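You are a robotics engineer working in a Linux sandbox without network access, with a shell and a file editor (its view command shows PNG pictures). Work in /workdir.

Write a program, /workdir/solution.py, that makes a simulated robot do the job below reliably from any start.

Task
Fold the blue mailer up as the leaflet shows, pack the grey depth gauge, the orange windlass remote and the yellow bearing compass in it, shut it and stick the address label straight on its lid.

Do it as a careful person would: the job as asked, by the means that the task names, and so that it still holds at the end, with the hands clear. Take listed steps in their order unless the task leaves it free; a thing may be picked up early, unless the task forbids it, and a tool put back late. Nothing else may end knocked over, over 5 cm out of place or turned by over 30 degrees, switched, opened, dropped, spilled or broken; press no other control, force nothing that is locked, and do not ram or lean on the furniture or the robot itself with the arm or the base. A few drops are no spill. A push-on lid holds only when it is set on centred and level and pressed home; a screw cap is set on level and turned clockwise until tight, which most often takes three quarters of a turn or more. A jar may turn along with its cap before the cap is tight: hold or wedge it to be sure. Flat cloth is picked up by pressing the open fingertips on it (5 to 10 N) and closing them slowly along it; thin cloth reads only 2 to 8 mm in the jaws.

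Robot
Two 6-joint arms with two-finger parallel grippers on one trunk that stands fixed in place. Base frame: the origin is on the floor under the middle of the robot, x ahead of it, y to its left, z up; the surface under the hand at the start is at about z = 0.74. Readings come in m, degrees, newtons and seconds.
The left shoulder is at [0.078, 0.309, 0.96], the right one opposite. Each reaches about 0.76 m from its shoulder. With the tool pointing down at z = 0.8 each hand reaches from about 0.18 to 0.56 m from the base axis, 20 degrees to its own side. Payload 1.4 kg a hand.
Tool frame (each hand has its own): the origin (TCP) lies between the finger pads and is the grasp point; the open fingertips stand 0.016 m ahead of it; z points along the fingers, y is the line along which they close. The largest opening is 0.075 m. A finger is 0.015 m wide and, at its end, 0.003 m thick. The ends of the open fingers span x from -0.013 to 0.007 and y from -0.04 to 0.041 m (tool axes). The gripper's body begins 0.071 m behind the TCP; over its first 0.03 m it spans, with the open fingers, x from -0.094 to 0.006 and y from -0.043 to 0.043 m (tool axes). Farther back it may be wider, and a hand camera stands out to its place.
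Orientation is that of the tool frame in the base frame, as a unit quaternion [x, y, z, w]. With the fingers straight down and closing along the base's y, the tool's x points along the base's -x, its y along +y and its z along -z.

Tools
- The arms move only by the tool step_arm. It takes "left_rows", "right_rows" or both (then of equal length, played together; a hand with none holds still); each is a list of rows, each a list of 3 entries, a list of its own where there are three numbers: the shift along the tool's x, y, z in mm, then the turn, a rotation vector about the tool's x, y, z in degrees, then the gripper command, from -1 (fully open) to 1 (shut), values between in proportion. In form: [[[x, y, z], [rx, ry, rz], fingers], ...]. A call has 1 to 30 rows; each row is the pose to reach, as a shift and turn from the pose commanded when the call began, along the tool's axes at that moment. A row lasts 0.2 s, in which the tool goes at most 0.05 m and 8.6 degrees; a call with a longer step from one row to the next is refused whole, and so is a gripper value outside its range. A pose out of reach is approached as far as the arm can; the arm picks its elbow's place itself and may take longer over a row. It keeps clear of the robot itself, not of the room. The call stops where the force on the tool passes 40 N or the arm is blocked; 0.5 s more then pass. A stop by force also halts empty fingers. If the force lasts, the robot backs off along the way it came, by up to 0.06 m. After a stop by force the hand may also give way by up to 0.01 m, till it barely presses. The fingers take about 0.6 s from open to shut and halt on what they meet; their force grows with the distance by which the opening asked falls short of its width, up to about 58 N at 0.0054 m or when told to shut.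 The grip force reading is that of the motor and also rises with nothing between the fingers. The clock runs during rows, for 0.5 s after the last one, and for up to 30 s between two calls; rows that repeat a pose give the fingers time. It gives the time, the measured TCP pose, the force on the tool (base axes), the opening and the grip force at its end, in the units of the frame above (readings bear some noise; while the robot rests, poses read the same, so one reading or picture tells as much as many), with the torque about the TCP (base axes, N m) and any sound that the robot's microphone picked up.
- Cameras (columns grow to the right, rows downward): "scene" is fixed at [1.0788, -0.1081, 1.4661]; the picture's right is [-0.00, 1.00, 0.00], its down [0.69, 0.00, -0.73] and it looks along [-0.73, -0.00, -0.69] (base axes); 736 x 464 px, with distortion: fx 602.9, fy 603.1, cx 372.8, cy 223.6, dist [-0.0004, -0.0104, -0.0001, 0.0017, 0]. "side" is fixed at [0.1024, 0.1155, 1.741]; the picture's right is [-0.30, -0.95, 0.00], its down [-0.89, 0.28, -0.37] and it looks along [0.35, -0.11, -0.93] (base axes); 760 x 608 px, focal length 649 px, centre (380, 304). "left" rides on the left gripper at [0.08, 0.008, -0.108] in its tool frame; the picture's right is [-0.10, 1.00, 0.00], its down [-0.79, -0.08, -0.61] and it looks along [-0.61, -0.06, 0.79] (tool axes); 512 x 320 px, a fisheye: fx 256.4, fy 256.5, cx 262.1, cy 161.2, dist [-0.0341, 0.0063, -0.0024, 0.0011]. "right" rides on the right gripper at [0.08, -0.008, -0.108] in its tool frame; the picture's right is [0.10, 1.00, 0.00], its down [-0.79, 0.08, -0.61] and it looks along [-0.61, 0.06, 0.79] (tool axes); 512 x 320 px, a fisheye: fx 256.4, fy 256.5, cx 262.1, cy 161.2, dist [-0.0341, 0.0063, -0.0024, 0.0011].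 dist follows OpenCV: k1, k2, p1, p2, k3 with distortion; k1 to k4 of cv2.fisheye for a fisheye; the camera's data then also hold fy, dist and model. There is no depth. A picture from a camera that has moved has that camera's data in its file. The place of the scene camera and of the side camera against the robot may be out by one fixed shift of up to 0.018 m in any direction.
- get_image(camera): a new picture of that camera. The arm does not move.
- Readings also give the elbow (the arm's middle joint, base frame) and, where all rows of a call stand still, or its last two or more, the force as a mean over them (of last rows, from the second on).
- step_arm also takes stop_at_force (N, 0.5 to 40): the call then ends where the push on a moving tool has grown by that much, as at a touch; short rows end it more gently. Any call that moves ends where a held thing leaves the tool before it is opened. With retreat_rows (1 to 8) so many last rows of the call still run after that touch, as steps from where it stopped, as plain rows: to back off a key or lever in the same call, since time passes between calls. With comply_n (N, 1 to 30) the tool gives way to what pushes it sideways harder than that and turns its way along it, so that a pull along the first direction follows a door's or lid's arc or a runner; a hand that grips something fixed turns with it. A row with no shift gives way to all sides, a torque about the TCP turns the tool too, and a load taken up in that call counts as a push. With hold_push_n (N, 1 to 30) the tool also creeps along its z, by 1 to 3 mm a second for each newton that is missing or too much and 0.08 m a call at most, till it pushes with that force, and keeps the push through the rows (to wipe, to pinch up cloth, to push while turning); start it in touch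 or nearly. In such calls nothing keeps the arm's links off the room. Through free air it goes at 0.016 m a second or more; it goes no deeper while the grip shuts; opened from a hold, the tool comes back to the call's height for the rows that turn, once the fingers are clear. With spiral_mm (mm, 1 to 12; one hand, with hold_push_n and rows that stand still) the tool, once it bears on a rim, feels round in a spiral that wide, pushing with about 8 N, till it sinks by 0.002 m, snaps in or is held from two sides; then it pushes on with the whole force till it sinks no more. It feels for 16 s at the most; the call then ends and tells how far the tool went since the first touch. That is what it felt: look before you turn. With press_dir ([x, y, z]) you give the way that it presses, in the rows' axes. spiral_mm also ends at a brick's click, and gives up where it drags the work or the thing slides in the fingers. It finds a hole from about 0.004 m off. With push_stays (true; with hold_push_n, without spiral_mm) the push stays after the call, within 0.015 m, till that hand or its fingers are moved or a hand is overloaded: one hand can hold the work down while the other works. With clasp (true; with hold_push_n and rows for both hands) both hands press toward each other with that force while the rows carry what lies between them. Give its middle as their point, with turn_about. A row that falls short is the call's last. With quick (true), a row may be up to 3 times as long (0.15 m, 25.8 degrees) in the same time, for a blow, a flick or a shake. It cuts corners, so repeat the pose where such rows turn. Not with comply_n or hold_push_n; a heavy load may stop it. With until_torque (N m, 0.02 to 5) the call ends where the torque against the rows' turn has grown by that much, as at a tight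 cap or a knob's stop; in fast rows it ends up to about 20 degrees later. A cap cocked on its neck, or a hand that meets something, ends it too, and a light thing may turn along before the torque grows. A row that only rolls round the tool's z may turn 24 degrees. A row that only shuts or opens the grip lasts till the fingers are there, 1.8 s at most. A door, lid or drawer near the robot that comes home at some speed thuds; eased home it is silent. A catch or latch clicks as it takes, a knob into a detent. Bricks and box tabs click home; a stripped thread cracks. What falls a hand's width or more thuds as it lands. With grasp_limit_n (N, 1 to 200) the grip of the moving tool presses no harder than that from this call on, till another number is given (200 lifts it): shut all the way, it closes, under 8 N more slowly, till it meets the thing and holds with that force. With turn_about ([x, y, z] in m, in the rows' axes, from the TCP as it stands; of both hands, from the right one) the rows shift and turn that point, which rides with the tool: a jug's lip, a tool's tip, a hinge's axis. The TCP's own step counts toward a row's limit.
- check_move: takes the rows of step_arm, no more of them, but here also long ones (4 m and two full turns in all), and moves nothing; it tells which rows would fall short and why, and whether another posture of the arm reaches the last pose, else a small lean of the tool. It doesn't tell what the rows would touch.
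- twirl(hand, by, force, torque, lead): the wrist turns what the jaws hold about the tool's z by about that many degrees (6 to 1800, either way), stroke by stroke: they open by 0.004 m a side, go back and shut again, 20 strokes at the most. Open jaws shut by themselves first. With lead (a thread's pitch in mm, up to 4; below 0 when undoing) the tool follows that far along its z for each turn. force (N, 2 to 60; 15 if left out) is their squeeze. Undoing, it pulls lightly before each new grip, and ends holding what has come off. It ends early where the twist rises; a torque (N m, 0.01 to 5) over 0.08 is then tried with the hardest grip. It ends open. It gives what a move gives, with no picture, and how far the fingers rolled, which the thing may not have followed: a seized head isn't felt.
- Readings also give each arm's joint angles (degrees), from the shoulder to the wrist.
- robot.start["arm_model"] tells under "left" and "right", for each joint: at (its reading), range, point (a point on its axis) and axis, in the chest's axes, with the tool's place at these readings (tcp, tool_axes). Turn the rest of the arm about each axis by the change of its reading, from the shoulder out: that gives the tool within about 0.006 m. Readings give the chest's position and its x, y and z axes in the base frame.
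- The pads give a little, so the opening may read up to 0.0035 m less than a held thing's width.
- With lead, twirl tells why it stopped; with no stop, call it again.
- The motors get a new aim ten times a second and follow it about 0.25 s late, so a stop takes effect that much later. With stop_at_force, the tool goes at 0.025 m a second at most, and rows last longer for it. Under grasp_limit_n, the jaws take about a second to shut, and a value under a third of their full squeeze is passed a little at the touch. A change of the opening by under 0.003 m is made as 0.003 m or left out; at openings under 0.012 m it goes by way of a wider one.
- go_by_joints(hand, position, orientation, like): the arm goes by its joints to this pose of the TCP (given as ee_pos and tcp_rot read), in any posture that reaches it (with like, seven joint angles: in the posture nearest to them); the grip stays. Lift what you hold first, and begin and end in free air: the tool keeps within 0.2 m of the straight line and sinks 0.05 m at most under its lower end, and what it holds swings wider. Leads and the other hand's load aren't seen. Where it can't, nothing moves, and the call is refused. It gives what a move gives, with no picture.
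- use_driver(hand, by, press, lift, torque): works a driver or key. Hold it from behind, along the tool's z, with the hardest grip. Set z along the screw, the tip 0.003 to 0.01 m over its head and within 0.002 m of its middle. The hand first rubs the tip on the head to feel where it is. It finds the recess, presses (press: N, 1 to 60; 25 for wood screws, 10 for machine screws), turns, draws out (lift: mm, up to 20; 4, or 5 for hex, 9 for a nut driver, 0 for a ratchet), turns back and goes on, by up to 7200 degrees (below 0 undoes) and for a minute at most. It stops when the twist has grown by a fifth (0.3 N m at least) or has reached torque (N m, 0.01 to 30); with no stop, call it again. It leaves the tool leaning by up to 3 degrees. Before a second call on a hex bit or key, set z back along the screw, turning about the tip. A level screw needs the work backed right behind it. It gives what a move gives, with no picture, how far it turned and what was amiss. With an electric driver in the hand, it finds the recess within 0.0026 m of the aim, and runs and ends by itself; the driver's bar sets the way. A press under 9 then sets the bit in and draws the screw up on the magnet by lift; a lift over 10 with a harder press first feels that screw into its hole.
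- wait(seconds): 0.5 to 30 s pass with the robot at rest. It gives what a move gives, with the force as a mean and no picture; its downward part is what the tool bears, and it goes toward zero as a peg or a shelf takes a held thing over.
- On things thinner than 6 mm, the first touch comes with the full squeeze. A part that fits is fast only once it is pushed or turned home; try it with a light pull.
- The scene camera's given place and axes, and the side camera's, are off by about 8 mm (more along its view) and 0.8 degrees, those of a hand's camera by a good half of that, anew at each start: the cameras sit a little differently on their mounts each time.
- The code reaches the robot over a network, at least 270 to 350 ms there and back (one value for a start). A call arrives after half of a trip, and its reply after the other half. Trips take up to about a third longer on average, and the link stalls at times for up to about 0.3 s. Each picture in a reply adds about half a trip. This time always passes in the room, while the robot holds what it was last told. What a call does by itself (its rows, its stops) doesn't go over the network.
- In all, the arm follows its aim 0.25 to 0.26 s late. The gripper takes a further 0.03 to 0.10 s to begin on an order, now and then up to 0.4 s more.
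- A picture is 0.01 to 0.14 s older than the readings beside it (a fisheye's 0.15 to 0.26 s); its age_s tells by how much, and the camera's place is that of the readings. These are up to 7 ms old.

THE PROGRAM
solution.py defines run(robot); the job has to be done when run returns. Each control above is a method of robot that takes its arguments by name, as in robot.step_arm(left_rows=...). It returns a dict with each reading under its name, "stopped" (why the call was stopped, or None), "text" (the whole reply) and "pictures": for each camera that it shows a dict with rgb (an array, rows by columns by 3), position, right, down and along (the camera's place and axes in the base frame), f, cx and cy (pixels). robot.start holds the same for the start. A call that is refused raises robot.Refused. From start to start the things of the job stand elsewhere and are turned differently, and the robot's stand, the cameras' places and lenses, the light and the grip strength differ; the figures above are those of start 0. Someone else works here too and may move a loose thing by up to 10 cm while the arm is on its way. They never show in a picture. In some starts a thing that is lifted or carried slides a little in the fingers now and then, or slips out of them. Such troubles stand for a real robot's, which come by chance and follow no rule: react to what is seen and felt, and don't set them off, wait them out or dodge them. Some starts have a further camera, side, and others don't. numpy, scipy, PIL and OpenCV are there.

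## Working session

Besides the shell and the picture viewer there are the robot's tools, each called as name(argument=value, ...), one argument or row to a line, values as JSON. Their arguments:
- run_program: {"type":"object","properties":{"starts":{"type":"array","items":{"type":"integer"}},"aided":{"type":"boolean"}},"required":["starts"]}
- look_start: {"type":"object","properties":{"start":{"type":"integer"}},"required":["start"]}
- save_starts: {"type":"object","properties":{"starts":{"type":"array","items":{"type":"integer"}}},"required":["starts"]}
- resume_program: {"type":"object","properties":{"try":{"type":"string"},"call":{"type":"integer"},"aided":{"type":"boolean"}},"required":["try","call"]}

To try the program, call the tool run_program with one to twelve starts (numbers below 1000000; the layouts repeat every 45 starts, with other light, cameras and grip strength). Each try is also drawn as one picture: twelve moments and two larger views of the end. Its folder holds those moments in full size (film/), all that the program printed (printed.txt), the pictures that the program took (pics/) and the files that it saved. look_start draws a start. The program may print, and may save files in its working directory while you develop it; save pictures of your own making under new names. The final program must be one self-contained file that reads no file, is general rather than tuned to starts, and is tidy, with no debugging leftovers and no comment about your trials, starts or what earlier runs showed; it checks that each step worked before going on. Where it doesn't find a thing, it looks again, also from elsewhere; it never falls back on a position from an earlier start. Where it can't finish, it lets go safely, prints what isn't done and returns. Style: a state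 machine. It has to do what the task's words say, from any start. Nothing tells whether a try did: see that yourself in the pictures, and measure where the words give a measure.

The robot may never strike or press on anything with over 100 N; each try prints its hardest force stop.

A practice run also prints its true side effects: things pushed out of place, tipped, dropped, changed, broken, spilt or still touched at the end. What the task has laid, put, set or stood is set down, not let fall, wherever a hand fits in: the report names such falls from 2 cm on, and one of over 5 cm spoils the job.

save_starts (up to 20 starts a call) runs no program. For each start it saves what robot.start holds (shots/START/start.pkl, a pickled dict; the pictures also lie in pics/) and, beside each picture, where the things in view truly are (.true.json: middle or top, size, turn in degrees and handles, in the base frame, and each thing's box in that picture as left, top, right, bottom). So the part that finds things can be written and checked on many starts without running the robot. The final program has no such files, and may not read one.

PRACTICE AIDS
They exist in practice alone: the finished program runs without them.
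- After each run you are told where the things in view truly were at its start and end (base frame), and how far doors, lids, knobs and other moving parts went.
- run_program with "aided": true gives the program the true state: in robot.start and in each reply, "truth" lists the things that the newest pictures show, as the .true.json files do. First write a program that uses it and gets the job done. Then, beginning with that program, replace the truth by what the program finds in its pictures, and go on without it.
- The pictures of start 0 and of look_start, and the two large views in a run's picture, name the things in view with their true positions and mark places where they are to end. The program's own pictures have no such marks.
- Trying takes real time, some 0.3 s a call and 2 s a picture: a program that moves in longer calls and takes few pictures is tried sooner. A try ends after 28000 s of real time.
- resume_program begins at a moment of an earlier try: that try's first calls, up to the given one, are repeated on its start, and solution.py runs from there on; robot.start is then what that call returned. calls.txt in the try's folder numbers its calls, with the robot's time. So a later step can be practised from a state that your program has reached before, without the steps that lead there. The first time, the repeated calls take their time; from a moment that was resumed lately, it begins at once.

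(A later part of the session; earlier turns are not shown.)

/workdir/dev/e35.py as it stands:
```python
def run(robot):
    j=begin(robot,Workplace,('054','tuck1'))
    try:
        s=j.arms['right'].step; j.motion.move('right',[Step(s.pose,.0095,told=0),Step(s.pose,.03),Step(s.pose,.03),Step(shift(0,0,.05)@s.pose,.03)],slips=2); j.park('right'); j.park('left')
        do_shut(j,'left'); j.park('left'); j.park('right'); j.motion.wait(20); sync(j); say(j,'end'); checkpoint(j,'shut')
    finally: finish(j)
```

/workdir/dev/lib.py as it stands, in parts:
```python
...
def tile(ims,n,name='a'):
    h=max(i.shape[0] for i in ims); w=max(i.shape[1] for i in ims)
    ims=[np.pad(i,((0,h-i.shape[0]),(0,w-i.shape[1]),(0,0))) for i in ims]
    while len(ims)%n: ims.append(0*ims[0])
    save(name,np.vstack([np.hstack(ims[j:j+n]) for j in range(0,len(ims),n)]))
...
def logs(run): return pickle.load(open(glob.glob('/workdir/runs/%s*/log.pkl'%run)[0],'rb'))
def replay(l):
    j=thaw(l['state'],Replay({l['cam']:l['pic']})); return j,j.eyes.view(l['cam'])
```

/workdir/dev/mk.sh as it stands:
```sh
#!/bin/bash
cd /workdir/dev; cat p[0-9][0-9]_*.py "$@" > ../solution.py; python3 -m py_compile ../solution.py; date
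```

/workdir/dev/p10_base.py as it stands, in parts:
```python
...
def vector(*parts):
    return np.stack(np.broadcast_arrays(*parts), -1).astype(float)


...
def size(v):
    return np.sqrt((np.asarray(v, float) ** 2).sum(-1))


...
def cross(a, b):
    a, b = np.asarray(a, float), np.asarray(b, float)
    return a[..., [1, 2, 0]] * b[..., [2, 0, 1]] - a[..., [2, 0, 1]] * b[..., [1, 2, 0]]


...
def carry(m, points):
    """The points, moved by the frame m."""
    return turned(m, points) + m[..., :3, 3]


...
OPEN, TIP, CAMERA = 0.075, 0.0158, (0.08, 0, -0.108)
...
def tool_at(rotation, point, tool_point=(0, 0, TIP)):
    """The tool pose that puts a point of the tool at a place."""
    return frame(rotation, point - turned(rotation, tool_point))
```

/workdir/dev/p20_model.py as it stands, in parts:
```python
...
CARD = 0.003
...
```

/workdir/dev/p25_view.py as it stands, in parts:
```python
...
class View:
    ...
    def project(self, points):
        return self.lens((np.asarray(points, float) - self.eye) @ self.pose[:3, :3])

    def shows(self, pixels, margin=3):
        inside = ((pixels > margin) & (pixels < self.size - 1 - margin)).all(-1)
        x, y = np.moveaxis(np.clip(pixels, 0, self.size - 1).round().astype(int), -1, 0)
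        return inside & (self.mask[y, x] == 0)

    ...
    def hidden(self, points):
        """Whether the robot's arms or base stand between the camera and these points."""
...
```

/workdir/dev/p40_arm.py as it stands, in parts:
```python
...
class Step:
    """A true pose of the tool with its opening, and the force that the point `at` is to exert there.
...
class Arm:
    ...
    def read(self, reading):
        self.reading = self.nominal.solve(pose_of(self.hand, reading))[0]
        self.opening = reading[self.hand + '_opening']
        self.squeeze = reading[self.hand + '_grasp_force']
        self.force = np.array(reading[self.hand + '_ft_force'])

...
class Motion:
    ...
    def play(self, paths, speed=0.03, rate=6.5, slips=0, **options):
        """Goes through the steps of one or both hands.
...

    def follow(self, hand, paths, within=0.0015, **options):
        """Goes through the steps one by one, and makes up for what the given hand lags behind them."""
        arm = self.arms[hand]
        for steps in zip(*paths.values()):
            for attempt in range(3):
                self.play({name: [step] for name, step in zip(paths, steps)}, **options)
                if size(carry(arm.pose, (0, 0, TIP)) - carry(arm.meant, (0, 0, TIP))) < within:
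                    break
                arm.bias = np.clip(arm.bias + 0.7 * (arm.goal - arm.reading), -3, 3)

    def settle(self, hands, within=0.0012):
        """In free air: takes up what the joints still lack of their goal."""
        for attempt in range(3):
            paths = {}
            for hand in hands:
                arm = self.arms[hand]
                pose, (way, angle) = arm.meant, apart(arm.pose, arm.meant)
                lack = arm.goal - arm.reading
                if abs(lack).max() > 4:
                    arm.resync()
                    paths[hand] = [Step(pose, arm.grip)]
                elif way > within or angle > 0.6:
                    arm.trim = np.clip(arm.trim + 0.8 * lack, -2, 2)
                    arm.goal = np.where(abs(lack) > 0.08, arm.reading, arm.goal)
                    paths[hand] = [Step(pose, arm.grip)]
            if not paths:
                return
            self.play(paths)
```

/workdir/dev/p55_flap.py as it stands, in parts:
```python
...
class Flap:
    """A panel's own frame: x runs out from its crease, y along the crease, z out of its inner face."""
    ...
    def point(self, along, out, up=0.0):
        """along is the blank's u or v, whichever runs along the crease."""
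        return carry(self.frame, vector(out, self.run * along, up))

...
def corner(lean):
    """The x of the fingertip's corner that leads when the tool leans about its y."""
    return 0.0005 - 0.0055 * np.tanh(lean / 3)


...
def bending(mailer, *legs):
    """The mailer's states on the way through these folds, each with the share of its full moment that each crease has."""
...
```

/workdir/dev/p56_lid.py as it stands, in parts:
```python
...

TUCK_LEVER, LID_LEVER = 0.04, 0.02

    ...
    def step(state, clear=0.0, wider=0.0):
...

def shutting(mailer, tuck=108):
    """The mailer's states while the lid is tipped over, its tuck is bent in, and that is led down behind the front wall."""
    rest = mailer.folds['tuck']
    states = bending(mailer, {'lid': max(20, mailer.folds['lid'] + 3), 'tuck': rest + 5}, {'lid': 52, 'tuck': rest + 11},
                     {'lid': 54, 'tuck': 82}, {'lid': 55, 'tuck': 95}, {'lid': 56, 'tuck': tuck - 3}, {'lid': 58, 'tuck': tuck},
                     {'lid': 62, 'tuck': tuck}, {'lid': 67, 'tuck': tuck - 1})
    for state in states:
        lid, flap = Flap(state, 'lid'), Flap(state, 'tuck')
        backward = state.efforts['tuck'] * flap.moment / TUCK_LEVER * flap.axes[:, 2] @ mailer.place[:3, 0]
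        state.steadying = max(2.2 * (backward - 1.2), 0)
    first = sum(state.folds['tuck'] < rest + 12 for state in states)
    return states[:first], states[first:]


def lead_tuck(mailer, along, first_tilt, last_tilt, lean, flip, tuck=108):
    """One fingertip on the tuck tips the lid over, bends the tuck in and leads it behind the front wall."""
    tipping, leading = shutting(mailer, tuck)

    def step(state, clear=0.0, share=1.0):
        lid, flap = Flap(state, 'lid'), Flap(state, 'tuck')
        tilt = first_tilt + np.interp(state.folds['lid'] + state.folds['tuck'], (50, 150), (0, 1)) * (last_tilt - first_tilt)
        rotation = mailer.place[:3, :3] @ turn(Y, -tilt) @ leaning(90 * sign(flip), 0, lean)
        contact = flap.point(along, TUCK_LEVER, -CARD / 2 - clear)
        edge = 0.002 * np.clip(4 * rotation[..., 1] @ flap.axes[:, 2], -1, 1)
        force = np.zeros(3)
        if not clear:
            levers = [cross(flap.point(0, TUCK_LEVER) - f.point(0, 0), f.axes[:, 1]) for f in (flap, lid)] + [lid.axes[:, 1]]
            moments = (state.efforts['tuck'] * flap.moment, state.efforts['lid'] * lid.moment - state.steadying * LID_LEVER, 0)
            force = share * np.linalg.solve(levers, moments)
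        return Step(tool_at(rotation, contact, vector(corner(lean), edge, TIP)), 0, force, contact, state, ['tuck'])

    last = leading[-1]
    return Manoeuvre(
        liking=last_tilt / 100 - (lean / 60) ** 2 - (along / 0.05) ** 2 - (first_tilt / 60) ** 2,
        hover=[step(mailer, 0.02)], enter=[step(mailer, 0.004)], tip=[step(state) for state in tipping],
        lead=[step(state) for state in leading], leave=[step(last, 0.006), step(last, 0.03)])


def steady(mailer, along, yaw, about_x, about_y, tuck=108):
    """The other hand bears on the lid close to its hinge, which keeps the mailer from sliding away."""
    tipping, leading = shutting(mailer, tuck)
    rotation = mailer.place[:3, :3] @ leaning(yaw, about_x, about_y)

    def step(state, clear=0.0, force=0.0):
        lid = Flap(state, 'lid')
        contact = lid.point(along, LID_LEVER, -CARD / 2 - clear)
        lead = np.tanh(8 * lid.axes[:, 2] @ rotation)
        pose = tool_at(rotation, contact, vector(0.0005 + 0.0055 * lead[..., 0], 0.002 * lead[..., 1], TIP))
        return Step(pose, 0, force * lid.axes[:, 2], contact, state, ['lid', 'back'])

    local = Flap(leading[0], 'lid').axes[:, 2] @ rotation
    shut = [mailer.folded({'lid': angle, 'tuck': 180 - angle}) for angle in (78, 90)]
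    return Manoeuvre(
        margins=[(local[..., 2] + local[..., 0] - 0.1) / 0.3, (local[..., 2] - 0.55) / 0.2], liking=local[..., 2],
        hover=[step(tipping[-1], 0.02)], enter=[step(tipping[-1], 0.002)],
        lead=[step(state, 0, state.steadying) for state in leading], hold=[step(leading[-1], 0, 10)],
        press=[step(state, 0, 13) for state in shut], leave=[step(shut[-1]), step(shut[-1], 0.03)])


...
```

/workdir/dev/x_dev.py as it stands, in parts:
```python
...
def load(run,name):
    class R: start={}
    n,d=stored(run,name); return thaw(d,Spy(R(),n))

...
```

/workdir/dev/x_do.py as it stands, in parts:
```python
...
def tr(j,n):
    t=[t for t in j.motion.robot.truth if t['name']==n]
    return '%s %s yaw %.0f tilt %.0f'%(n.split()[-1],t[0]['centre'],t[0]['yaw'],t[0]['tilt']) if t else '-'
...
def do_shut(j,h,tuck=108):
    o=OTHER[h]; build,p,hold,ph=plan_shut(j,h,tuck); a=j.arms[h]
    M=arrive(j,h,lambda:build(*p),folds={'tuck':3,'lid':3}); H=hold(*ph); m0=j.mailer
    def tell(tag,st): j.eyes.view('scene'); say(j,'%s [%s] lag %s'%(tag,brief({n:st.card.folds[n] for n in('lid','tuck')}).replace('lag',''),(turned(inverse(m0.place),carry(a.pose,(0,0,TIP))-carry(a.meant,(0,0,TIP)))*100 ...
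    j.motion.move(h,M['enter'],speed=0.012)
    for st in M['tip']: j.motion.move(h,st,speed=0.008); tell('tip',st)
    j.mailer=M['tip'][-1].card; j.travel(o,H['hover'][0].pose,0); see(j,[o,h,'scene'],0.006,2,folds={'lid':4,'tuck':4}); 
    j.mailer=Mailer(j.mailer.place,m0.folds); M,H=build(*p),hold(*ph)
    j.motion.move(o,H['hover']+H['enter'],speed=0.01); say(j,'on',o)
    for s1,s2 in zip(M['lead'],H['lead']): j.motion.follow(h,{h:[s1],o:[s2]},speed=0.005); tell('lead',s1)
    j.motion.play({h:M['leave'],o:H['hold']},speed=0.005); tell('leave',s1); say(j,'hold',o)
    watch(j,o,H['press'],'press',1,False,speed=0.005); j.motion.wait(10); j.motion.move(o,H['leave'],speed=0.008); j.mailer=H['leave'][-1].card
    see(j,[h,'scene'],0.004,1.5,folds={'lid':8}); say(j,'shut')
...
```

```bash
cd /workdir; cat runs/058*/printed.txt | cut -c1-200; cat dev/t21.py dev/t22.py; cat dev/lib.py
```

```text
  lead [ 0.002 15.631 52.849 -7.918 -0.282] [1.4 1.6 2.  1.6 2.  2. ]
  steady [ -0.01  -73.839   6.061  20.864] [0.9 2.  2.  2.  2.  2.  2.  1.5]
  look ['left', 'scene'] q 0.76 [0.399 0.032] tuck 46/48 right wing 90/92 left wing 95/94
660 tip [lid=20 tuck=51] lag [ 5.5 -2.5  1.5] l tip [ -7.1  -6.2 199.6] op 0.0 sq 40 F [ 2. -1.  2.] | tuck=60 lid=12 Rwing=92 Lwing=94 |
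       [0. 0. 0. 0. 0. 0.] mailer [0.41, 0.032, 0.741] yaw -89 tilt 0
662 tip [lid=36 tuck=54] lag [ 6.2 -2.2  4.3] l tip [-39.1  -5.9 174.5] op 0.0 sq 40 F [1. 1. 2.] | tuck=67 lid=26 Rwing=92 Lwing=94 |
       [0. 0. 0. 0. 0. 0.] mailer [0.41, 0.032, 0.741] yaw -89 tilt 0
664 tip [lid=52 tuck=57] lag [ 4.2 -1.9  3.8] l tip [-64.2  -5.6 138.1] op 0.0 sq 40 F [ 0. -1.  1.] | tuck=74 lid=42 Rwing=92 Lwing=94 |
       [0. 0. 0. 0. 0. 0.] mailer [0.41, 0.032, 0.741] yaw -89 tilt 0
  look ['right', 'left', 'scene'] q 0.76 [0.397 0.031] tuck 70/73 lid 45/42 back 89/91 right wing 90/92 left wing 95/94
672 on r tip [51.9 -6.  84.6] op 0.0 sq 0 F [ 1.  0. -0.] | tuck=73 lid=42 Rwing=92 Lwing=94 | [0.41, 0.032, 0.741] 1.0 0
676 lead [lid=53 tuck=69] lag [ 2.3  0.6 -0.1] l tip [-64.2  -3.1 123.6] op 0.0 sq 40 F [ 0. -0.  1.] | tuck=80 lid=46 Rwing=92 Lwing=94 |
       [-0.4 -0.5  0.   1.  -1.2 -0.4] mailer [0.41, 0.032, 0.741] yaw -89 tilt 0
679 lead [lid=54 tuck=82] lag [0.1 0.7 0.1] l tip [-63.   -3.  113.7] op 0.0 sq 40 F [-2.  1.  2.] | tuck=87 lid=49 Rwing=92 Lwing=94 |
       [-0.5 -0.5 -0.   1.  -1.2 -0.6] mailer [0.41, 0.032, 0.741] yaw -89 tilt 0
683 lead [lid=55 tuck=95] lag [-0.6  1.6 -1.4] l tip [-58.2  -2.1 103.3] op 0.0 sq 40 F [-3.  1.  1.] | tuck=96 lid=51 Rwing=92 Lwing=94 |
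       [-0.4 -0.5 -0.  -0.1 -1.5 -0.5] mailer [0.41, 0.032, 0.741] yaw -89 tilt 0
685 lead [lid=56 tuck=105] lag [0.6 0.1 0.8] l tip [-52.1  -3.7  99.3] op 0.0 sq 40 F [-5.  1.  2.] | tuck=105 lid=54 Rwing=92 Lwing=94 |
       [-0.4 -0.5 -0.  -0.1 -1.5 -0.5] mailer [0.41, 0.032, 0.741] yaw -89 tilt 0
689 lead [lid=58 tuck=108] lag [ 1.3 -2.5 -0. ] l tip [-50.5  -6.2  93.9] op 0.0 sq 39 F [-3. -1.  1.] | tuck=110 lid=55 Rwing=92 Lwing=94 |
       [-0.6 -0.5  0.1  0.6 -0.6 -0.7] mailer [0.41, 0.032, 0.741] yaw -89 tilt 0
693 lead [lid=62 tuck=108] lag [ 1.  -0.2  1.7] l tip [-52.4  -4.   87.7] op 0.0 sq 40 F [-3. -0.  1.] | tuck=109 lid=55 Rwing=92 Lwing=94 |
       [-0.6 -0.4  0.4  0.9 -2.  -0.4] mailer [0.41, 0.032, 0.741] yaw -89 tilt 0
696 lead [lid=67 tuck=107] lag [ 0.7 -0.  -0.5] l tip [-54.6  -3.8  75.5] op 0.0 sq 40 F [-2.  0.  0.] | tuck=110 lid=57 Rwing=92 Lwing=94 |
       [-0.6 -0.4  0.4  1.2 -2.2 -0.6] mailer [0.41, 0.032, 0.741] yaw -89 tilt 0
698 leave [lid=67 tuck=107] lag [ 0.   0.3 -0.6] l tip [-85.   -3.5  79. ] op 0.0 sq 40 F [-0. -0. -1.] | tuck=78 lid=62 Rwing=92 Lwing=94 |
       [-0. -0.  0.  0. -0. -0.] mailer [0.41, 0.032, 0.741] yaw -89 tilt 0
698 hold r tip [44.2 -6.4 76.5] op 0.0 sq 0 F [3. 0. 7.] | tuck=78 lid=62 Rwing=92 Lwing=94 | [0.41, 0.032, 0.741] 1.0 0
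700 press [lid=78] lag 2.3 boost 0.98 r tip [43.1 -7.  73.6] op 0.0 sq 0 F [ 3.  2. 11.] | tuck=67 lid=68 Rwing=92 Lwing=94 |
702 press [lid=90] lag 3.6 boost 0.98 r tip [43.5 -6.9 70. ] op 0.0 sq 0 F [ 3.  0. 12.] | tuck=64 lid=84 Rwing=92 Lwing=94 |
  look ['left', 'scene'] q 0.71 [0.399 0.03 ] tuck 90/64 lid 91/70 right wing 90/92 left wing 95/94
706 shut  | tuck=64 lid=70 Rwing=92 Lwing=94 | [0.41, 0.032, 0.741] 1.0 0
710 end  | Lwing=94 Rwing=92 tuck=64 lid=52 | [0.41, 0.031, 0.741] 0.0 0
CHECKPOINT shut 710 t 1518.4
from lib import *
exec(open('x_do.py').read())
j=load('054','tuck1'); print(j.mailer.place[:3,3],brief(j.mailer.folds))
for x in (0.33,0.36,0.398):
    j.mailer.place[0,3]=x
    for h in ('right','left'): print(x,h); build,p,hold,ph=plan_shut(j,h)
M,H=build(*p),hold(*ph)
for s in M['tip']+M['lead']: print(brief(s.card.folds),s.force,turned(Flap(s.card,'tuck').axes.T,s.force),s.card.steadying)
ims=draw(M['enter']+M['tip'])+[np.minimum(a,b) for a,b in zip(draw(M['lead']),draw(H['lead']))]+draw(H['press'])
tile([cv2.resize(i,None,fx=.8,fy=.8,interpolation=cv2.INTER_AREA) for i in ims],6)
from lib import *
import sys
for l in logs(sys.argv[1]):
    if l['cam']!='scene' or not int(sys.argv[2])<=l['n']<=int(sys.argv[3]): continue
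    j,v=replay(l); T=true_mailer(l['truth']); m=Mailer(j.mailer.place,j.mailer.folds|{k:x for k,x in T.folds.items() if k in('tuck','lid','back')})
    s='%d a %.1f t %.1f back %.1f'%(l['n'],m.folds['lid'],m.folds['tuck'],m.folds['back'])
    for h,n in (('left','tuck'),('right','lid')):
        a=j.arms[h]; fr=a.true.frames(a.joints); tip=carry(a.pose,(0,0,TIP))
        tau=(a.aim-a.reading-a.trim-FRICTION*a.heading)*STIFFNESS
        J=np.array([joint_torques(fr,tip,e) for e in np.eye(3)]).T; w=1/(FRICTION*STIFFNESS)
        F=np.linalg.lstsq(J*w[:,None],tau*w,rcond=None)[0]; f=Flap(m,n)
        s+=' | %s at %s F %s'%(h[0],(carry(inverse(f.frame),tip)*1000).round(1),(f.axes.T@F).round(1))
    print(s)
from util import *
import time
for f in sorted(glob.glob('/workdir/dev/p[0-9][0-9]_*.py')): exec(compile(open(f).read(),f,'exec'))
def true_mailer(T):
    m=[t for t in T if t['name']=='blue mailer'][0]
    F={}
    for t in T:
        if 'now' in t:
            n=t['name'].replace('blue mailer ','').replace('lid wing','wing').replace('wall top','top').replace(' wall','').replace('lid tuck','tuck').replace('tuck flap','tuck'); F[n]=t['now']
    return Mailer(frame(turn(Z,m['yaw']+90),(m['centre'][0],m['centre'][1],0.74)),F)
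def overlay(view,mailer,scale=1,im=None):
    im=cv2.resize(view.rgb,None,fx=scale,fy=scale,interpolation=cv2.INTER_CUBIC) if im is None else im
    i,p,o,b=visible_edges(view,mailer.frames())
    for a,bb in zip((view.project(p)+0.5)*scale-0.5,b): cv2.circle(im,tuple(int(v) for v in a.round()),0 if scale<2 else 1,(255,0,255) if bb else (255,255,0),-1)
    return im
def tile(ims,n,name='a'):
    h=max(i.shape[0] for i in ims); w=max(i.shape[1] for i in ims)
    ims=[np.pad(i,((0,h-i.shape[0]),(0,w-i.shape[1]),(0,0))) for i in ims]
    while len(ims)%n: ims.append(0*ims[0])
    save(name,np.vstack([np.hstack(ims[j:j+n]) for j in range(0,len(ims),n)]))
exec(open('/workdir/dev/x_dev.py').read())
def draw(steps,axes=(0,2),scale=1100,W=300,H=330,centre=(0.02,0.13),every=1):
    ims=[]
    for s in steps[::every]:
        if s.card is None: continue
        im=np.full((H,W,3),255,np.uint8); B=inverse(s.card.place)
        px=lambda p:np.stack([(p[...,axes[0]]-centre[0])*scale+W/2,H/2-(p[...,axes[1]]-centre[1])*scale],-1).round().astype(np.int32)
        for n,m in zip(NAMES,s.card.frames()):
            o=PANELS[n][3]; cv2.polylines(im,[px(carry(B@m,vector(o[:,0],o[:,1],CARD/2)))],True,(0,0,255) if n in s.touch else(160,160,220),1)
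        for b in moved_balls(B@s.pose,SHUT_HAND+scaled(JAW,s.opening)[...,None]*(0,.5,0,0)): cv2.circle(im,tuple(int(v) for v in px(b)),max(1,int(b[3]*scale)),(60,60,60),1)
        a=carry(B,s.at); cv2.line(im,tuple(int(v) for v in px(a)),tuple(int(v) for v in px(a+turned(B,s.force)*0.01)),(255,0,0),2)
        cv2.putText(im,'%.0f'%(1000*s.opening),(3,14),0,0.5,(0,0,0),1); ims.append(im)
    return ims
class Replay:
    start={}
    def __init__(s,pics): s.pics=pics
    def get_image(s,camera): return dict(pictures={camera:s.pics[camera]})
def logs(run): return pickle.load(open(glob.glob('/workdir/runs/%s*/log.pkl'%run)[0],'rb'))
def replay(l):
    j=thaw(l['state'],Replay({l['cam']:l['pic']})); return j,j.eyes.view(l['cam'])
```

```bash
cd /workdir/dev; python - <<'E'
import re
s=open('p56_lid.py').read()
a=s.index('def shutting('); b=s.index('def lead_tuck(')
s=s[:a]+'''def shutting(mailer, tuck=108):
    """The mailer's states while the lid is tipped over, its tuck is bent in, and that is led down behind the front wall."""
    rest = mailer.folds['tuck']
    states = bending(mailer, {'lid': max(20, mailer.folds['lid'] + 3), 'tuck': rest + 5}, {'lid': 52, 'tuck': rest + 11},
                     {'lid': 53, 'tuck': 82}, {'lid': 53.5, 'tuck': 95}, {'lid': 54, 'tuck': tuck - 3}, {'lid': 55, 'tuck': tuck},
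                     *({'lid': angle} for angle in (58, 61, 64, 68)), {'lid': 73, 'tuck': tuck - 3})
    for state in states:
        state.lever = np.interp(state.folds['lid'], (55, 73), (TUCK_LEVER, 0.026))
        lid, flap = Flap(state, 'lid'), Flap(state, 'tuck')
        push = state.efforts['tuck'] * flap.moment / state.lever * flap.axes[:, 2]
        closing = cross(flap.point(0, state.lever) - lid.point(0, 0), push) @ -lid.axes[:, 1]
        state.steadying = max((1.3 * state.efforts['lid'] * lid.moment - closing) / LID_LEVER, 0)
    first = sum(state.folds['tuck'] < rest + 12 for state in states)
    return states[:first], states[first:]


'''+s[b:]
s=s.replace('TUCK_LEVER, LID_LEVER = 0.04, 0.02','TUCK_LEVER, LID_LEVER = 0.041, 0.024')
a=s.index('        contact = flap.point(along, TUCK_LEVER'); b=s.index('        return Step(tool_at(rotation, contact, vector(corner(lean), edge')
s=s[:a]+'''        lever = getattr(state, 'lever', TUCK_LEVER)
        contact = flap.point(along, lever, -CARD / 2 - clear)
        edge = 0.002 * np.clip(4 * rotation[..., 1] @ flap.axes[:, 2], -1, 1)
        force = np.zeros(3) if clear else max(state.efforts['tuck'] * flap.moment / lever, 1.5) * flap.axes[:, 2]
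'''+s[b:]
s=s.replace("def step(state, clear=0.0, share=1.0):\n        lid, flap = Flap(state, 'lid'), Flap(state, 'tuck')","def step(state, clear=0.0):\n        flap = Flap(state, 'tuck')")
s=s.replace("for angle in (78, 90)]","for angle in (81, 90)]").replace("hold=[step(leading[-1], 0, 10)]","hold=[step(leading[-1], 0, 11)]")
open('p56_lid.py','w').write(s)
s=open('p40_arm.py').read()
a=s.index('    def follow('); b=s.index('    def settle(')
s=s[:a]+'''    def follow(self, paths, within=0.0015, **options):
        """Goes through the steps one by one, and makes up for what the hands lag behind them."""
        for steps in zip(*paths.values()):
            for attempt in range(3):
                self.play({name: [step] for name, step in zip(paths, steps)}, **options)
                late = [arm for arm in map(self.arms.get, paths) if size(carry(arm.pose, (0, 0, TIP)) - carry(arm.meant, (0, 0, TIP))) > within]
                if not late:
                    break
                for arm in late:
                    arm.bias = np.clip(arm.bias + 0.7 * (arm.goal - arm.reading), -3, 3)

'''+s[b:]
open('p40_arm.py','w').write(s)
s=open('x_do.py').read()
s=s.replace("j.motion.follow(h,{h:[s1],o:[s2]},speed=0.005); tell('lead',s1)","j.motion.follow({h:[s1],o:[s2]},speed=0.005); tell('lead',s1)")
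s=s.replace("; print('      ',a.bias.round(1),tr(j,'blue mailer'))","")
open('x_do.py','w').write(s)
E
python t21.py | tail -16; ./mk.sh x_dev.py x_do.py e35.py
```

```text
0.398 left
  lead [ 0.002 16.649 52.621 -6.427 -0.293] [1.4 1.6 2.  1.6 2.  2. ]
  steady [ -0.013 -77.213   9.373  23.189] [0.9 2.  2.  2.  2.  2.  1.8 1.5]
lid=20 tuck=49 Lwing=95 [-0.562 -0.005 -1.391] [-0.   0.   1.5] 0.3881301342026014
lid=36 tuck=52 Lwing=95 [-0.079 -0.001 -1.498] [-0.   0.   1.5] 0.6024302134669904
lid=52 tuck=55 Lwing=95 [ 0.413  0.004 -1.442] [ 0.  -0.   1.5] 0.9620121483209174
lid=52 tuck=68 Lwing=95 [ 1.381  0.013 -2.382] [ 0.    -0.     2.753] 0
lid=53 tuck=82 Lwing=95 [ 2.934  0.029 -3.013] [ 0.    -0.     4.205] 0
lid=54 tuck=95 Lwing=95 [ 4.06   0.04  -2.562] [ 0.    -0.     4.801] 0.6581713441182029
lid=54 tuck=105 Lwing=95 [ 4.885  0.048 -1.949] [ 0.   -0.    5.26] 4.638948447070085
lid=55 tuck=108 Lwing=95 [ 5.14   0.05  -1.646] [ 0.    -0.     5.397] 6.042367014570163
lid=58 tuck=108 Lwing=95 [ 5.558  0.054 -1.464] [ 0.    -0.     5.748] 6.904482363898057
lid=61 tuck=108 Lwing=95 [ 6.018  0.059 -1.252] [ 0.    -0.     6.147] 7.841743032907731
lid=64 tuck=108 Lwing=95 [ 6.528  0.064 -1.005] [ 0.    -0.     6.605] 8.870972600632479
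lid=68 tuck=108 Lwing=95 [ 7.31   0.071 -0.608] [ 0.    -0.     7.335] 10.425861513795324
lid=73 tuck=105 Lwing=95 [ 7.972  0.078 -0.383] [-0.    -0.     7.982] 10.530511429155998
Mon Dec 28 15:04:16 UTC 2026
```

View /workdir/v/a.png

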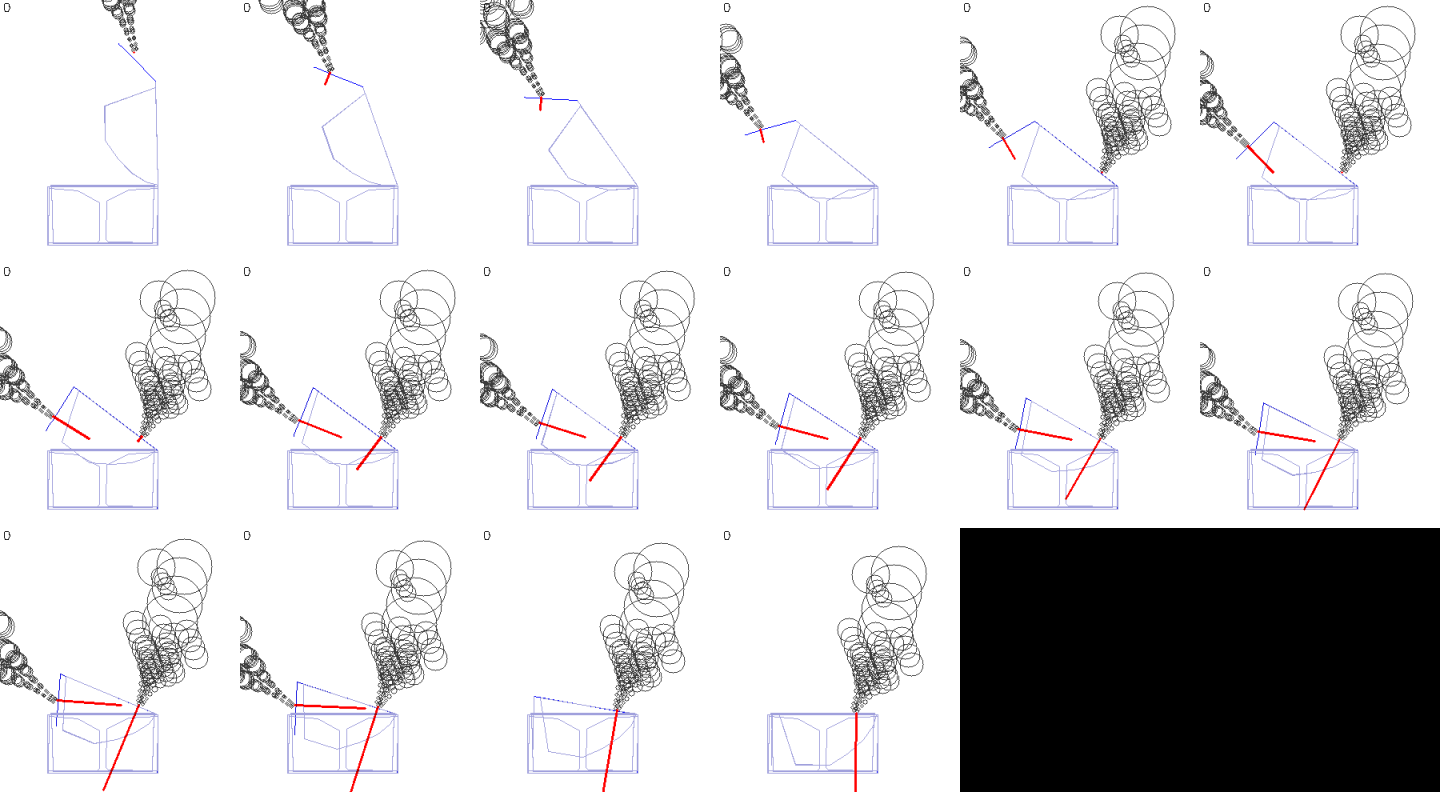

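```bash
cd /workdir/dev; sed -i "s/push = state.efforts\['tuck'\] \* flap.moment \/ state.lever/push = 0.7 * state.efforts['tuck'] * flap.moment \/ state.lever/; s/max(state.efforts\['tuck'\] \* flap.moment \/ lever, 1.5)/max(0.7 * state.efforts['tuck'] * flap.moment \/ lever, 2.0)/; s/(55, 73), (TUCK_LEVER, 0.026)/(55, 73), (TUCK_LEVER, 0.027)/" p56_lid.py; ./mk.sh x_dev.py x_do.py e35.py
```

```text
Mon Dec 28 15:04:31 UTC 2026
```

resume_program(
  try="054_start14",
  call=646,
  aided=true,
)

```text
start 14: the program ran to its end; ended at 1535 s after 78 calls; force stops 0; side effects: none; picture: runs/059_start14/film.png
truly, at the start (base frame, m): blue mailer middle [0.394, -0.033, 0.741], turned -76.0 degrees; grey depth gauge middle [0.628, 0.269, 0.758], turned -97.0 degrees; blue mailer inside top [0.397, -0.032, 0.743], turned -76.0 degrees; orange windlass remote middle [0.538, 0.275, 0.758], turned -90.0 degrees; yellow bearing compass middle [0.454, 0.281, 0.758], turned -94.0 degrees; address label middle [0.533, -0.335, 0.815], turned -53.0 degrees; blue mailer front wall middle [0.302, -0.057, 0.741], turned to 0.0 degrees (shut 90.0, open 0.0); blue mailer right front ear middle [0.334, -0.18, 0.741], turned to -0.0 degrees (shut 90.0, open 0.0); blue mailer right outer wall middle [0.427, -0.166, 0.741], turned to 0.0 degrees (shut 90.0, open 0.0); blue mailer right wall top middle [0.436, -0.202, 0.741], turned to 0.0 degrees (shut 90.0, open 0.0); blue mailer right inner wall middle [0.445, -0.237, 0.741], turned to 0.0 degrees (shut 90.0, open 0.0); blue mailer left front ear middle [0.271, 0.067, 0.741], turned to -0.0 degrees (shut 90.0, open 0.0); blue mailer right back ear middle [0.516, -0.134, 0.741], turned to 0.0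 degrees (shut 90.0, open 0.0); blue mailer back wall middle [0.486, -0.01, 0.741], turned to -0.0 degrees (shut 90.0, open 0.0); blue mailer left outer wall middle [0.36, 0.099, 0.741], turned to 0.0 degrees (shut 90.0, open 0.0); blue mailer left wall top middle [0.351, 0.135, 0.741], turned to 0.0 degrees (shut 90.0, open 0.0)
truly, at the end (base frame, m): blue mailer middle [0.411, 0.031, 0.741], turned -89.0 degrees; grey depth gauge middle [0.422, 0.082, 0.752], turned -177.0 degrees; orange windlass remote middle [0.411, 0.027, 0.752], turned -180.0 degrees; yellow bearing compass middle [0.415, -0.027, 0.752], turned 123.0 degrees; address label middle [0.533, -0.335, 0.815], turned -53.0 degrees; blue mailer left wall top middle [0.41, 0.132, 0.809], turned to 75.2 degrees (shut 90.0, open 0.0); blue mailer left front ear middle [0.376, 0.131, 0.774], turned to 89.6 degrees (shut 90.0, open 0.0); blue mailer left outer wall middle [0.41, 0.135, 0.775], turned to 89.8 degrees (shut 90.0, open 0.0); label feeder middle [0.563, -0.313, 0.777], turned -53.0 degrees; blue mailer left inner wall middle [0.41, 0.128, 0.777], turned to 103.9 degrees (shut 90.0, open 0.0); blue mailer left lid wing middle [0.41, 0.122, 0.784], turned to 93.5 degrees (shut 90.0, open 0.0); instrument board middle [0.543, 0.275, 0.744], turned -94.0 degrees; blue mailer right wall top middle [0.413, -0.069, 0.809], turned to 82.4 degrees (shut 90.0, open 0.0); blue mailer right outer wall middle [0.413, -0.072, 0.775], turned to 89.6 degrees (shut 90.0, open 0.0); blue mailer right inner wall middle [0.413, -0.065, 0.776], turned to 96.9 degrees (shut 90.0, open 0.0); blue mailer right lid wing middle [0.412, -0.06, 0.784], turned to 92.2 degrees (shut 90.0, open 0.0)
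truly, parts that move: blue mailer front wall turns from 90 (shut) to 0 (open) degrees: 0 at the start, 0 to 89.5 on the way, 89.3 at the end; blue mailer right front ear turns from 90 (shut) to 0 (open) degrees: -0 at the start, -0 to 89.6 on the way, 89.6 at the end; blue mailer right outer wall turns from 90 (shut) to 0 (open) degrees: 0 at the start, 0 to 89.7 on the way, 89.6 at the end; blue mailer right wall top turns from 90 (shut) to 0 (open) degrees: 0 at the start, 0 to 83.7 on the way, 82.4 at the end; blue mailer right inner wall turns from 90 (shut) to 0 (open) degrees: 0 at the start, 0 to 96.9 on the way, 96.9 at the end; blue mailer left front ear turns from 90 (shut) to 0 (open) degrees: -0 at the start, -0 to 89.6 on the way, 89.6 at the end; blue mailer right back ear turns from 90 (shut) to 0 (open) degrees: 0 at the start, 0 to 0 on the way, 0 at the end; blue mailer back wall turns from 90 (shut) to 0 (open) degrees: -0 at the start, -0 to 91.1 on the way, 91.1 at the end
 l tip [-66.8  -3.4 137.5] op 0.0 sq 40 F [ 0. -0.  2.] | tuck=73 lid=41 Lwing=94 Rwing=92 |
  look ['right', 'left', 'scene'] q 0.77 [0.397 0.031] tuck 71/73 lid 45/41 back 89/91 right wing 90/92 left wing 95/94
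672 on r tip [48.9 -8.9 86.5] op 0.0 sq 0 F [-4. -1. -0.] | tuck=73 lid=42 Rwing=92 Lwing=94 | [0.41, 0.032, 0.741] 1.0 0
676 lead [lid=52 tuck=69] lag [-0.9  2.1 -2.4] l tip [-67.9  -1.3 121.9] op 0.0 sq 40 F [-1.  1.  1.] | tuck=79 lid=46 Rwing=92 Lwing=94 |
680 lead [lid=53 tuck=82] lag [0.  0.7 0.3] l tip [-63.1  -2.6 115.4] op 0.0 sq 40 F [-0. -0.  2.] | tuck=88 lid=46 Rwing=92 Lwing=94 |
683 lead [lid=54 tuck=95] lag [-0.4  0.9 -0.3] l tip [-57.6  -2.4 106.7] op 0.0 sq 40 F [-3.  2.  2.] | tuck=98 lid=48 Rwing=92 Lwing=94 |
687 lead [lid=54 tuck=105] lag [ 1.3  2.3 -1.1] l tip [-50.7  -1.1 100.5] op 0.0 sq 40 F [-3.  1.  1.] | tuck=106 lid=49 Rwing=92 Lwing=94 |
691 lead [lid=55 tuck=108] lag [-0.4 -3.2 -0.2] l tip [-51.1  -6.6  98.6] op 0.0 sq 39 F [-2.  1.  2.] | tuck=107 lid=49 Rwing=92 Lwing=94 |
695 lead [lid=58 tuck=108] lag [ 0.  -0.8  0.8] l tip [-51.5  -4.2  96. ] op 0.0 sq 39 F [-3. -1.  1.] | tuck=106 lid=53 Rwing=92 Lwing=94 |
698 lead [lid=61 tuck=108] lag [0.  0.3 1.1] l tip [-52.3  -3.1  92.6] op 0.0 sq 40 F [-3.  0.  1.] | tuck=106 lid=55 Rwing=92 Lwing=94 |
702 lead [lid=64 tuck=108] lag [ 0.2 -0.1  0.7] l tip [-52.9  -3.5  88.7] op 0.0 sq 39 F [-3. -0.  0.] | tuck=106 lid=61 Rwing=92 Lwing=94 |
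706 lead [lid=68 tuck=108] lag [-0.1  0.7  1. ] l tip [-54.1  -2.7  84. ] op 0.0 sq 40 F [-3.  1.  1.] | tuck=105 lid=66 Rwing=92 Lwing=94 |
710 lead [lid=73 tuck=105] lag [ 0.9 -0.2  0.5] l tip [-55.5  -3.6  77.5] op 0.0 sq 40 F [-1. -0.  1.] | tuck=104 lid=68 Rwing=92 Lwing=94 |
712 leave [lid=73 tuck=105] lag [-1.1  1.8 -0.7] l tip [-87.4  -1.5  77.7] op 0.0 sq 40 F [ 0. -0.  0.] | lid=68 tuck=104 Rwing=92 Lwing=94 |
712 hold r tip [40.3 -8.7 77. ] op 0.0 sq 0 F [2. 0. 8.] | lid=68 tuck=104 Rwing=92 Lwing=94 | [0.411, 0.031, 0.741] 1.0 0
714 press [lid=81] lag 6.0 boost 0.95 r tip [38.6 -9.1 69.3] op 0.0 sq 0 F [-0.  1.  8.] | lid=88 tuck=92 Rwing=92 Lwing=94 |
716 press [lid=90] lag 6.4 boost 0.98 r tip [ 42.  -10.4  69.5] op 0.0 sq 0 F [2. 1. 8.] | lid=88 tuck=92 Rwing=92 Lwing=94 |
  look ['left', 'scene'] q 0.84 [0.4  0.03] lid 92/88 right wing 90/92 left wing 95/94
720 shut  | lid=88 tuck=91 Rwing=92 Lwing=94 | [0.411, 0.031, 0.741] 1.0 0
724 end  | Lwing=94 Rwing=92 | [0.411, 0.031, 0.741] 1.0 0
CHECKPOINT shut 724 t 1534.0
```

View /workdir/runs/059_start14/film.png

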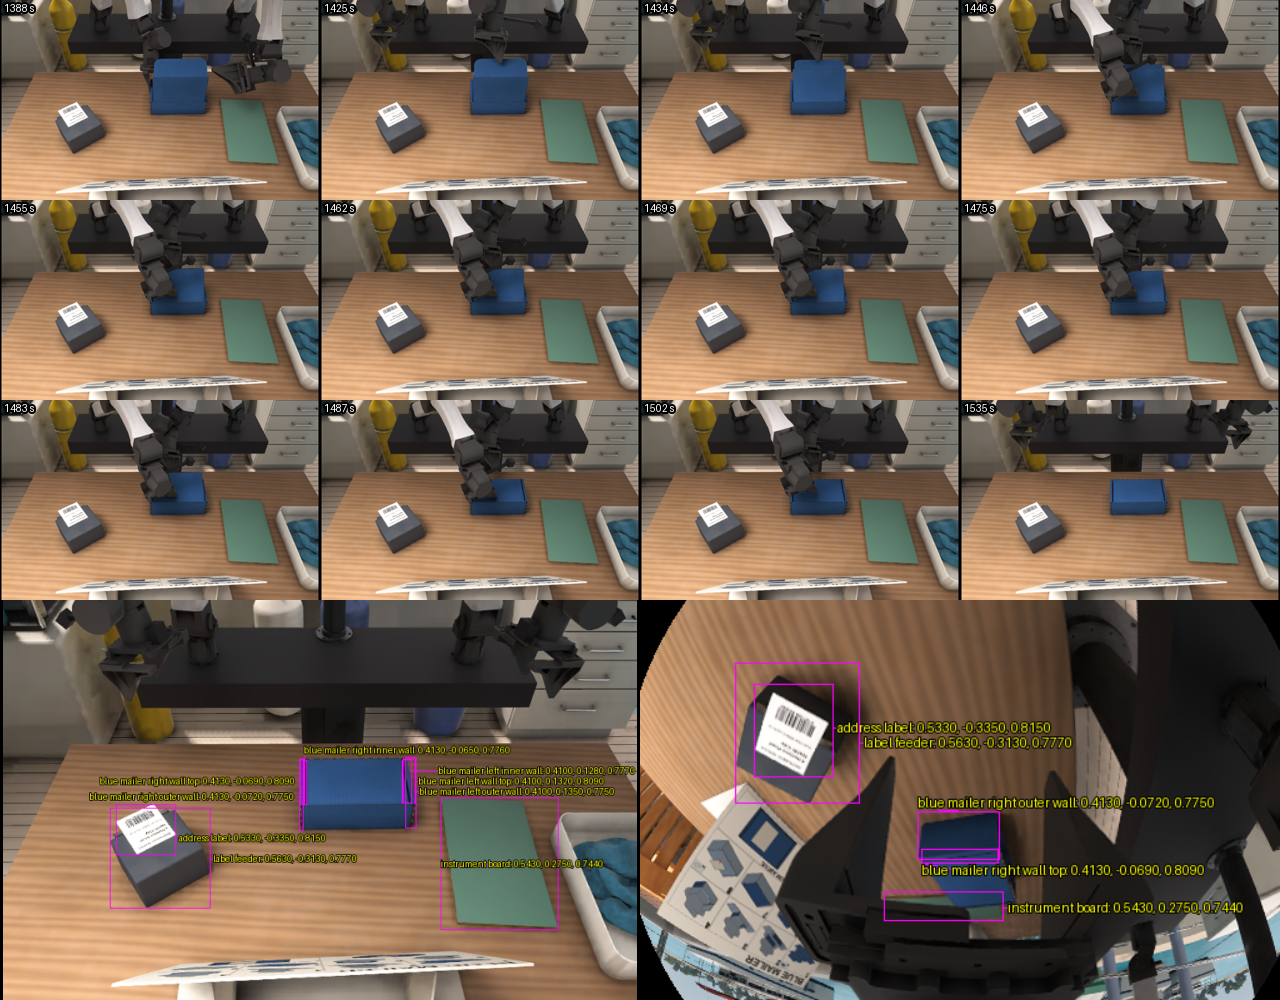

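```bash
cd /workdir; ls runs/059*; tail -5 runs/059*/calls.txt | cut -c1-200; cat dev/p44_things.py; python - <<'E'
import json,glob
T=json.load(open(sorted(glob.glob('/workdir/shots/14/pics/*scene*.true.json')+glob.glob('/workdir/shots/14/*scene*.true.json'))[0]))
T=T if isinstance(T,list) else T.get('things',T)
for t in T:
    if 'label' in t['name'] or t['name']=='blue mailer': print(t)
E
```

```text
calls.txt
cp_shut.pkl
film
film.png
log.pkl
pics
printed.txt
solution.py
720 1502.1 s get_image
721 1507.6 s step_arm
722 1513.2 s step_arm
723 1534.0 s wait
724 1534.3 s get_image


# ---------------------------------------------------------------- the things on the table

GROUND, GREYS = ('wood', 'green', 'blue'), ('grey', 'dark', 'white')
BOARD_TOP, FEEDER_TOP = TABLE + 0.009, TABLE + 0.075


def rounded(length, width, radius, middle=0.0):
    """The outline of a rectangle with round corners, its length along x."""
    return np.array([(middle + sx * (length / 2 - radius) + radius * math.cos(a), sy * (width / 2 - radius) + radius * math.sin(a))
                     for k, (sx, sy) in enumerate(((1, 1), (-1, 1), (-1, -1), (1, -1)))
                     for a in np.radians(90 * k + np.linspace(5, 85, 5))])


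class Shape:
    """How a thing looks: outlines that have its own shades, within others (or a rim) that have the other shades."""

    def __init__(self, outlines, height, own, other=GROUND, around=None, turns=180):
        self.outlines, self.height, self.own, self.other, self.around, self.turns = outlines, height, own, other, around, turns
        self.half = abs(np.vstack(outlines)).max(0)

    def patterns(self, yaw, cell):
        half = int((size(np.vstack(self.around or self.outlines)).max() + 0.026) / cell)
        inner, outer = np.zeros((2, 2 * half + 1, 2 * half + 1), np.uint8)
        for image, outlines in ((inner, self.outlines), (outer, self.around or ())):
            for outline in outlines:
                corners = (outline @ turn(Z, yaw)[:2, :2].T / cell + half)[:, ::-1]
                cv2.fillPoly(image, [(8 * corners).round().astype(np.int32)], 1, shift=3)
        if not self.around:
            outer = cv2.dilate(inner, np.ones((9, 9), np.uint8))
        outer &= 1 - inner
        return np.float32(inner / inner.sum()), np.float32(-(outer / outer.sum()))

    def rim(self, count=48):
        """Evenly spaced points of the first outline, and its normals there."""
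        loop = np.vstack([self.outlines[0], self.outlines[0][:1]])
        way = np.r_[0, np.cumsum(size(np.diff(loop, axis=0)))]
        points, ahead = (vector(*(np.interp(np.arange(count) * way[-1] / count + on, way, c) for c in loop.T), 0)
                         for on in (0, 1e-4))
        return points, unit(cross(ahead - points, Z))


FEEDER = (0.039, 0.118, 0.12)
BLANK = Shape([panel[3] for panel in PANELS.values()], 0, ['blue'], ['wood', 'green', 'teal', 'orange', 'yellow'], turns=360)
BOARD = Shape([rounded(0.28, 0.16, 0.002)], 0, ['green'], ['wood', 'blue'])
LABEL = Shape([rounded(0.09, 0.07, 0.001)], 0, ['white'], ['dark'], [rounded(*FEEDER[1:], 0.002, FEEDER[0])], 360)
ITEMS = {'grey depth gauge': Shape([rounded(0.075, 0.052, 0.006)], 0.018, GREYS),
         'orange windlass remote': Shape([rounded(0.1, 0.042, 0.006)], 0.018, ['orange']),
         'yellow bearing compass': Shape([rounded(0.056, 0.056, 0.028)], 0.019, ['yellow'], turns=1)}


def search(views, shape, level, cell=0.004, step=10, region=(-0.15, 1.0, -0.85, 0.8)):
    """The place where the views best show a shape that stands at a level, and how well."""
    xs, ys = np.arange(*region[:2], cell), np.arange(*region[2:], cell)
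    maps = np.array([view.from_above(view.evidence(shape.own, shape.other), level + shape.height / 2, xs, ys)
                     for view in views])
    evidence, best = (maps.sum(0) / np.maximum(abs(maps).sum(0), 1)).astype(np.float32), (-np.inf,)
    for yaw in range(0, shape.turns, step):
        inner, outer = (np.maximum(cv2.matchTemplate(np.pad(evidence, len(pattern) // 2), pattern, cv2.TM_CCORR), 0)
                        for pattern in shape.patterns(yaw, cell))
        _, score, _, (j, i) = cv2.minMaxLoc(inner * outer)
        best = max(best, (math.sqrt(score), yaw, xs[i], ys[j]))
    return frame(turn(Z, best[1]), (best[2], best[3], level)), best[0]


def outline_match(views, shape, places, other=None, card=None):
    """How well the views show the shape's silhouette at each of the places, up to 1; card is what may hide it."""
    points, normals = shape.rim()
    places, middle = places[:, None], np.median(places, 0)
    total, count = 0, 0
    for view in views:
        eye = carry(inverse(frame(middle[:3, :3], middle[:3, 3])), view.eye)
        edge = points + scaled(Z, shape.height * (((eye - points) * normals).sum(1) < 0))
        seen = view.shows(view.project(carry(middle, edge))) & ~view.hidden(carry(middle, edge))
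        if card is not None:
            seen &= first_hits(card, view.eye, carry(middle, edge + 0.004 * normals + 0.004 * Z))[0] > 0.995
        if seen.any():
            image = view.evidence(shape.own, other or shape.other)
            for out in (0.001, 0.0025, 0.004):
                inner, outer = (view.sample(image, view.project(carry(places, (edge + way * normals)[seen])))
                                for way in (-out, out))
                total, count = total + (inner - outer).sum(1), count + 2 * seen.sum()
    return total / max(count, 100) + np.zeros(len(places))


def refine(views, shape, place, doubt, random, **options):
    """The best place within doubt (m along x, m along y, degrees) of the given one, and its match."""
    def places(tries):
        return place @ frame(turn(Z, tries[..., 2] * (shape.turns > 1)), tries * (1, 1, 0))

    best, match = optimise(lambda tries: outline_match(views, shape, places(tries), **options),
                           -np.array(doubt), doubt, random, 150, 7)
    return places(best), match
{'name': 'blue mailer', 'centre': [0.394, -0.033, 0.741], 'size': [0.206, 0.123, 0.003], 'yaw': -76.0, 'tilt': 0, 'foot_top_z': [0.74, 0.743], 'box': [304, 196, 438, 269]}
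{'name': 'address label', 'centre': [0.533, -0.335, 0.815], 'size': [0.07, 0.09, 0.0], 'yaw': -53.0, 'tilt': 0, 'foot_top_z': [0.814, 0.816], 'box': [131, 237, 200, 295]}
```

```bash
cd /workdir/dev; cat > t23.py <<'E'
from lib import *
L=logs('059'); print([(l['n'],l['cam']) for l in L])
ims=[]
j=load('059','shut'); print(j.label)
import itertools
for run in ('051','053','054','059'):
  for l in logs(run):
    if l['cam'] not in('right','left','side','scene'): continue
    jj,v=replay(l); p=v.project(carry(j.label,(0.01,0,-0.01))); d=size(v.eye-j.label[:3,3])
    if v.shows(p[None],40)[0] and not v.hidden(j.label[None,:3,3])[0] and (l['cam'] in('right','left') and d<0.45): 
        r=int(0.11/d*v.focal[0]); x,y=p.round().astype(int); im=np.pad(v.rgb,((r,r),(r,r),(0,0)))[y:y+2*r,x:x+2*r]; ims.append((d,run,l['n'],cv2.resize(im,(400,400),interpolation=cv2.INTER_CUBIC)))
ims.sort(key=lambda a:a[0]); print([i[:3] for i in ims])
tile([i[3] for i in ims[:8]],4)
E
python t23.py; ls /workdir/v | head -30
```

```text
[(654, 'left'), (655, 'scene'), (660, 'scene'), (662, 'scene'), (664, 'scene'), (669, 'right'), (670, 'left'), (671, 'scene'), (676, 'scene'), (680, 'scene'), (683, 'scene'), (687, 'scene'), (691, 'scene'), (695, 'scene'), (698, 'scene'), (702, 'scene'), (706, 'scene'), (710, 'scene'), (712, 'scene'), (714, 'scene'), (716, 'scene'), (719, 'left'), (720, 'scene'), (724, 'scene')]
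[[ 0.801 -0.599  0.     0.521]
 [ 0.599  0.801  0.    -0.337]
 [ 0.     0.     1.     0.815]
 [ 0.     0.     0.     1.   ]]
[(np.float64(0.362995791508481), '053', 557), (np.float64(0.36509918343273984), '051', 410), (np.float64(0.36624542056754444), '054', 529), (np.float64(0.3868878398887694), '054', 579)]
a.png
avg.png
b.png
blank.png
g.png
g2.png
leaf.png
m0.png
m10.png
rect.png
```

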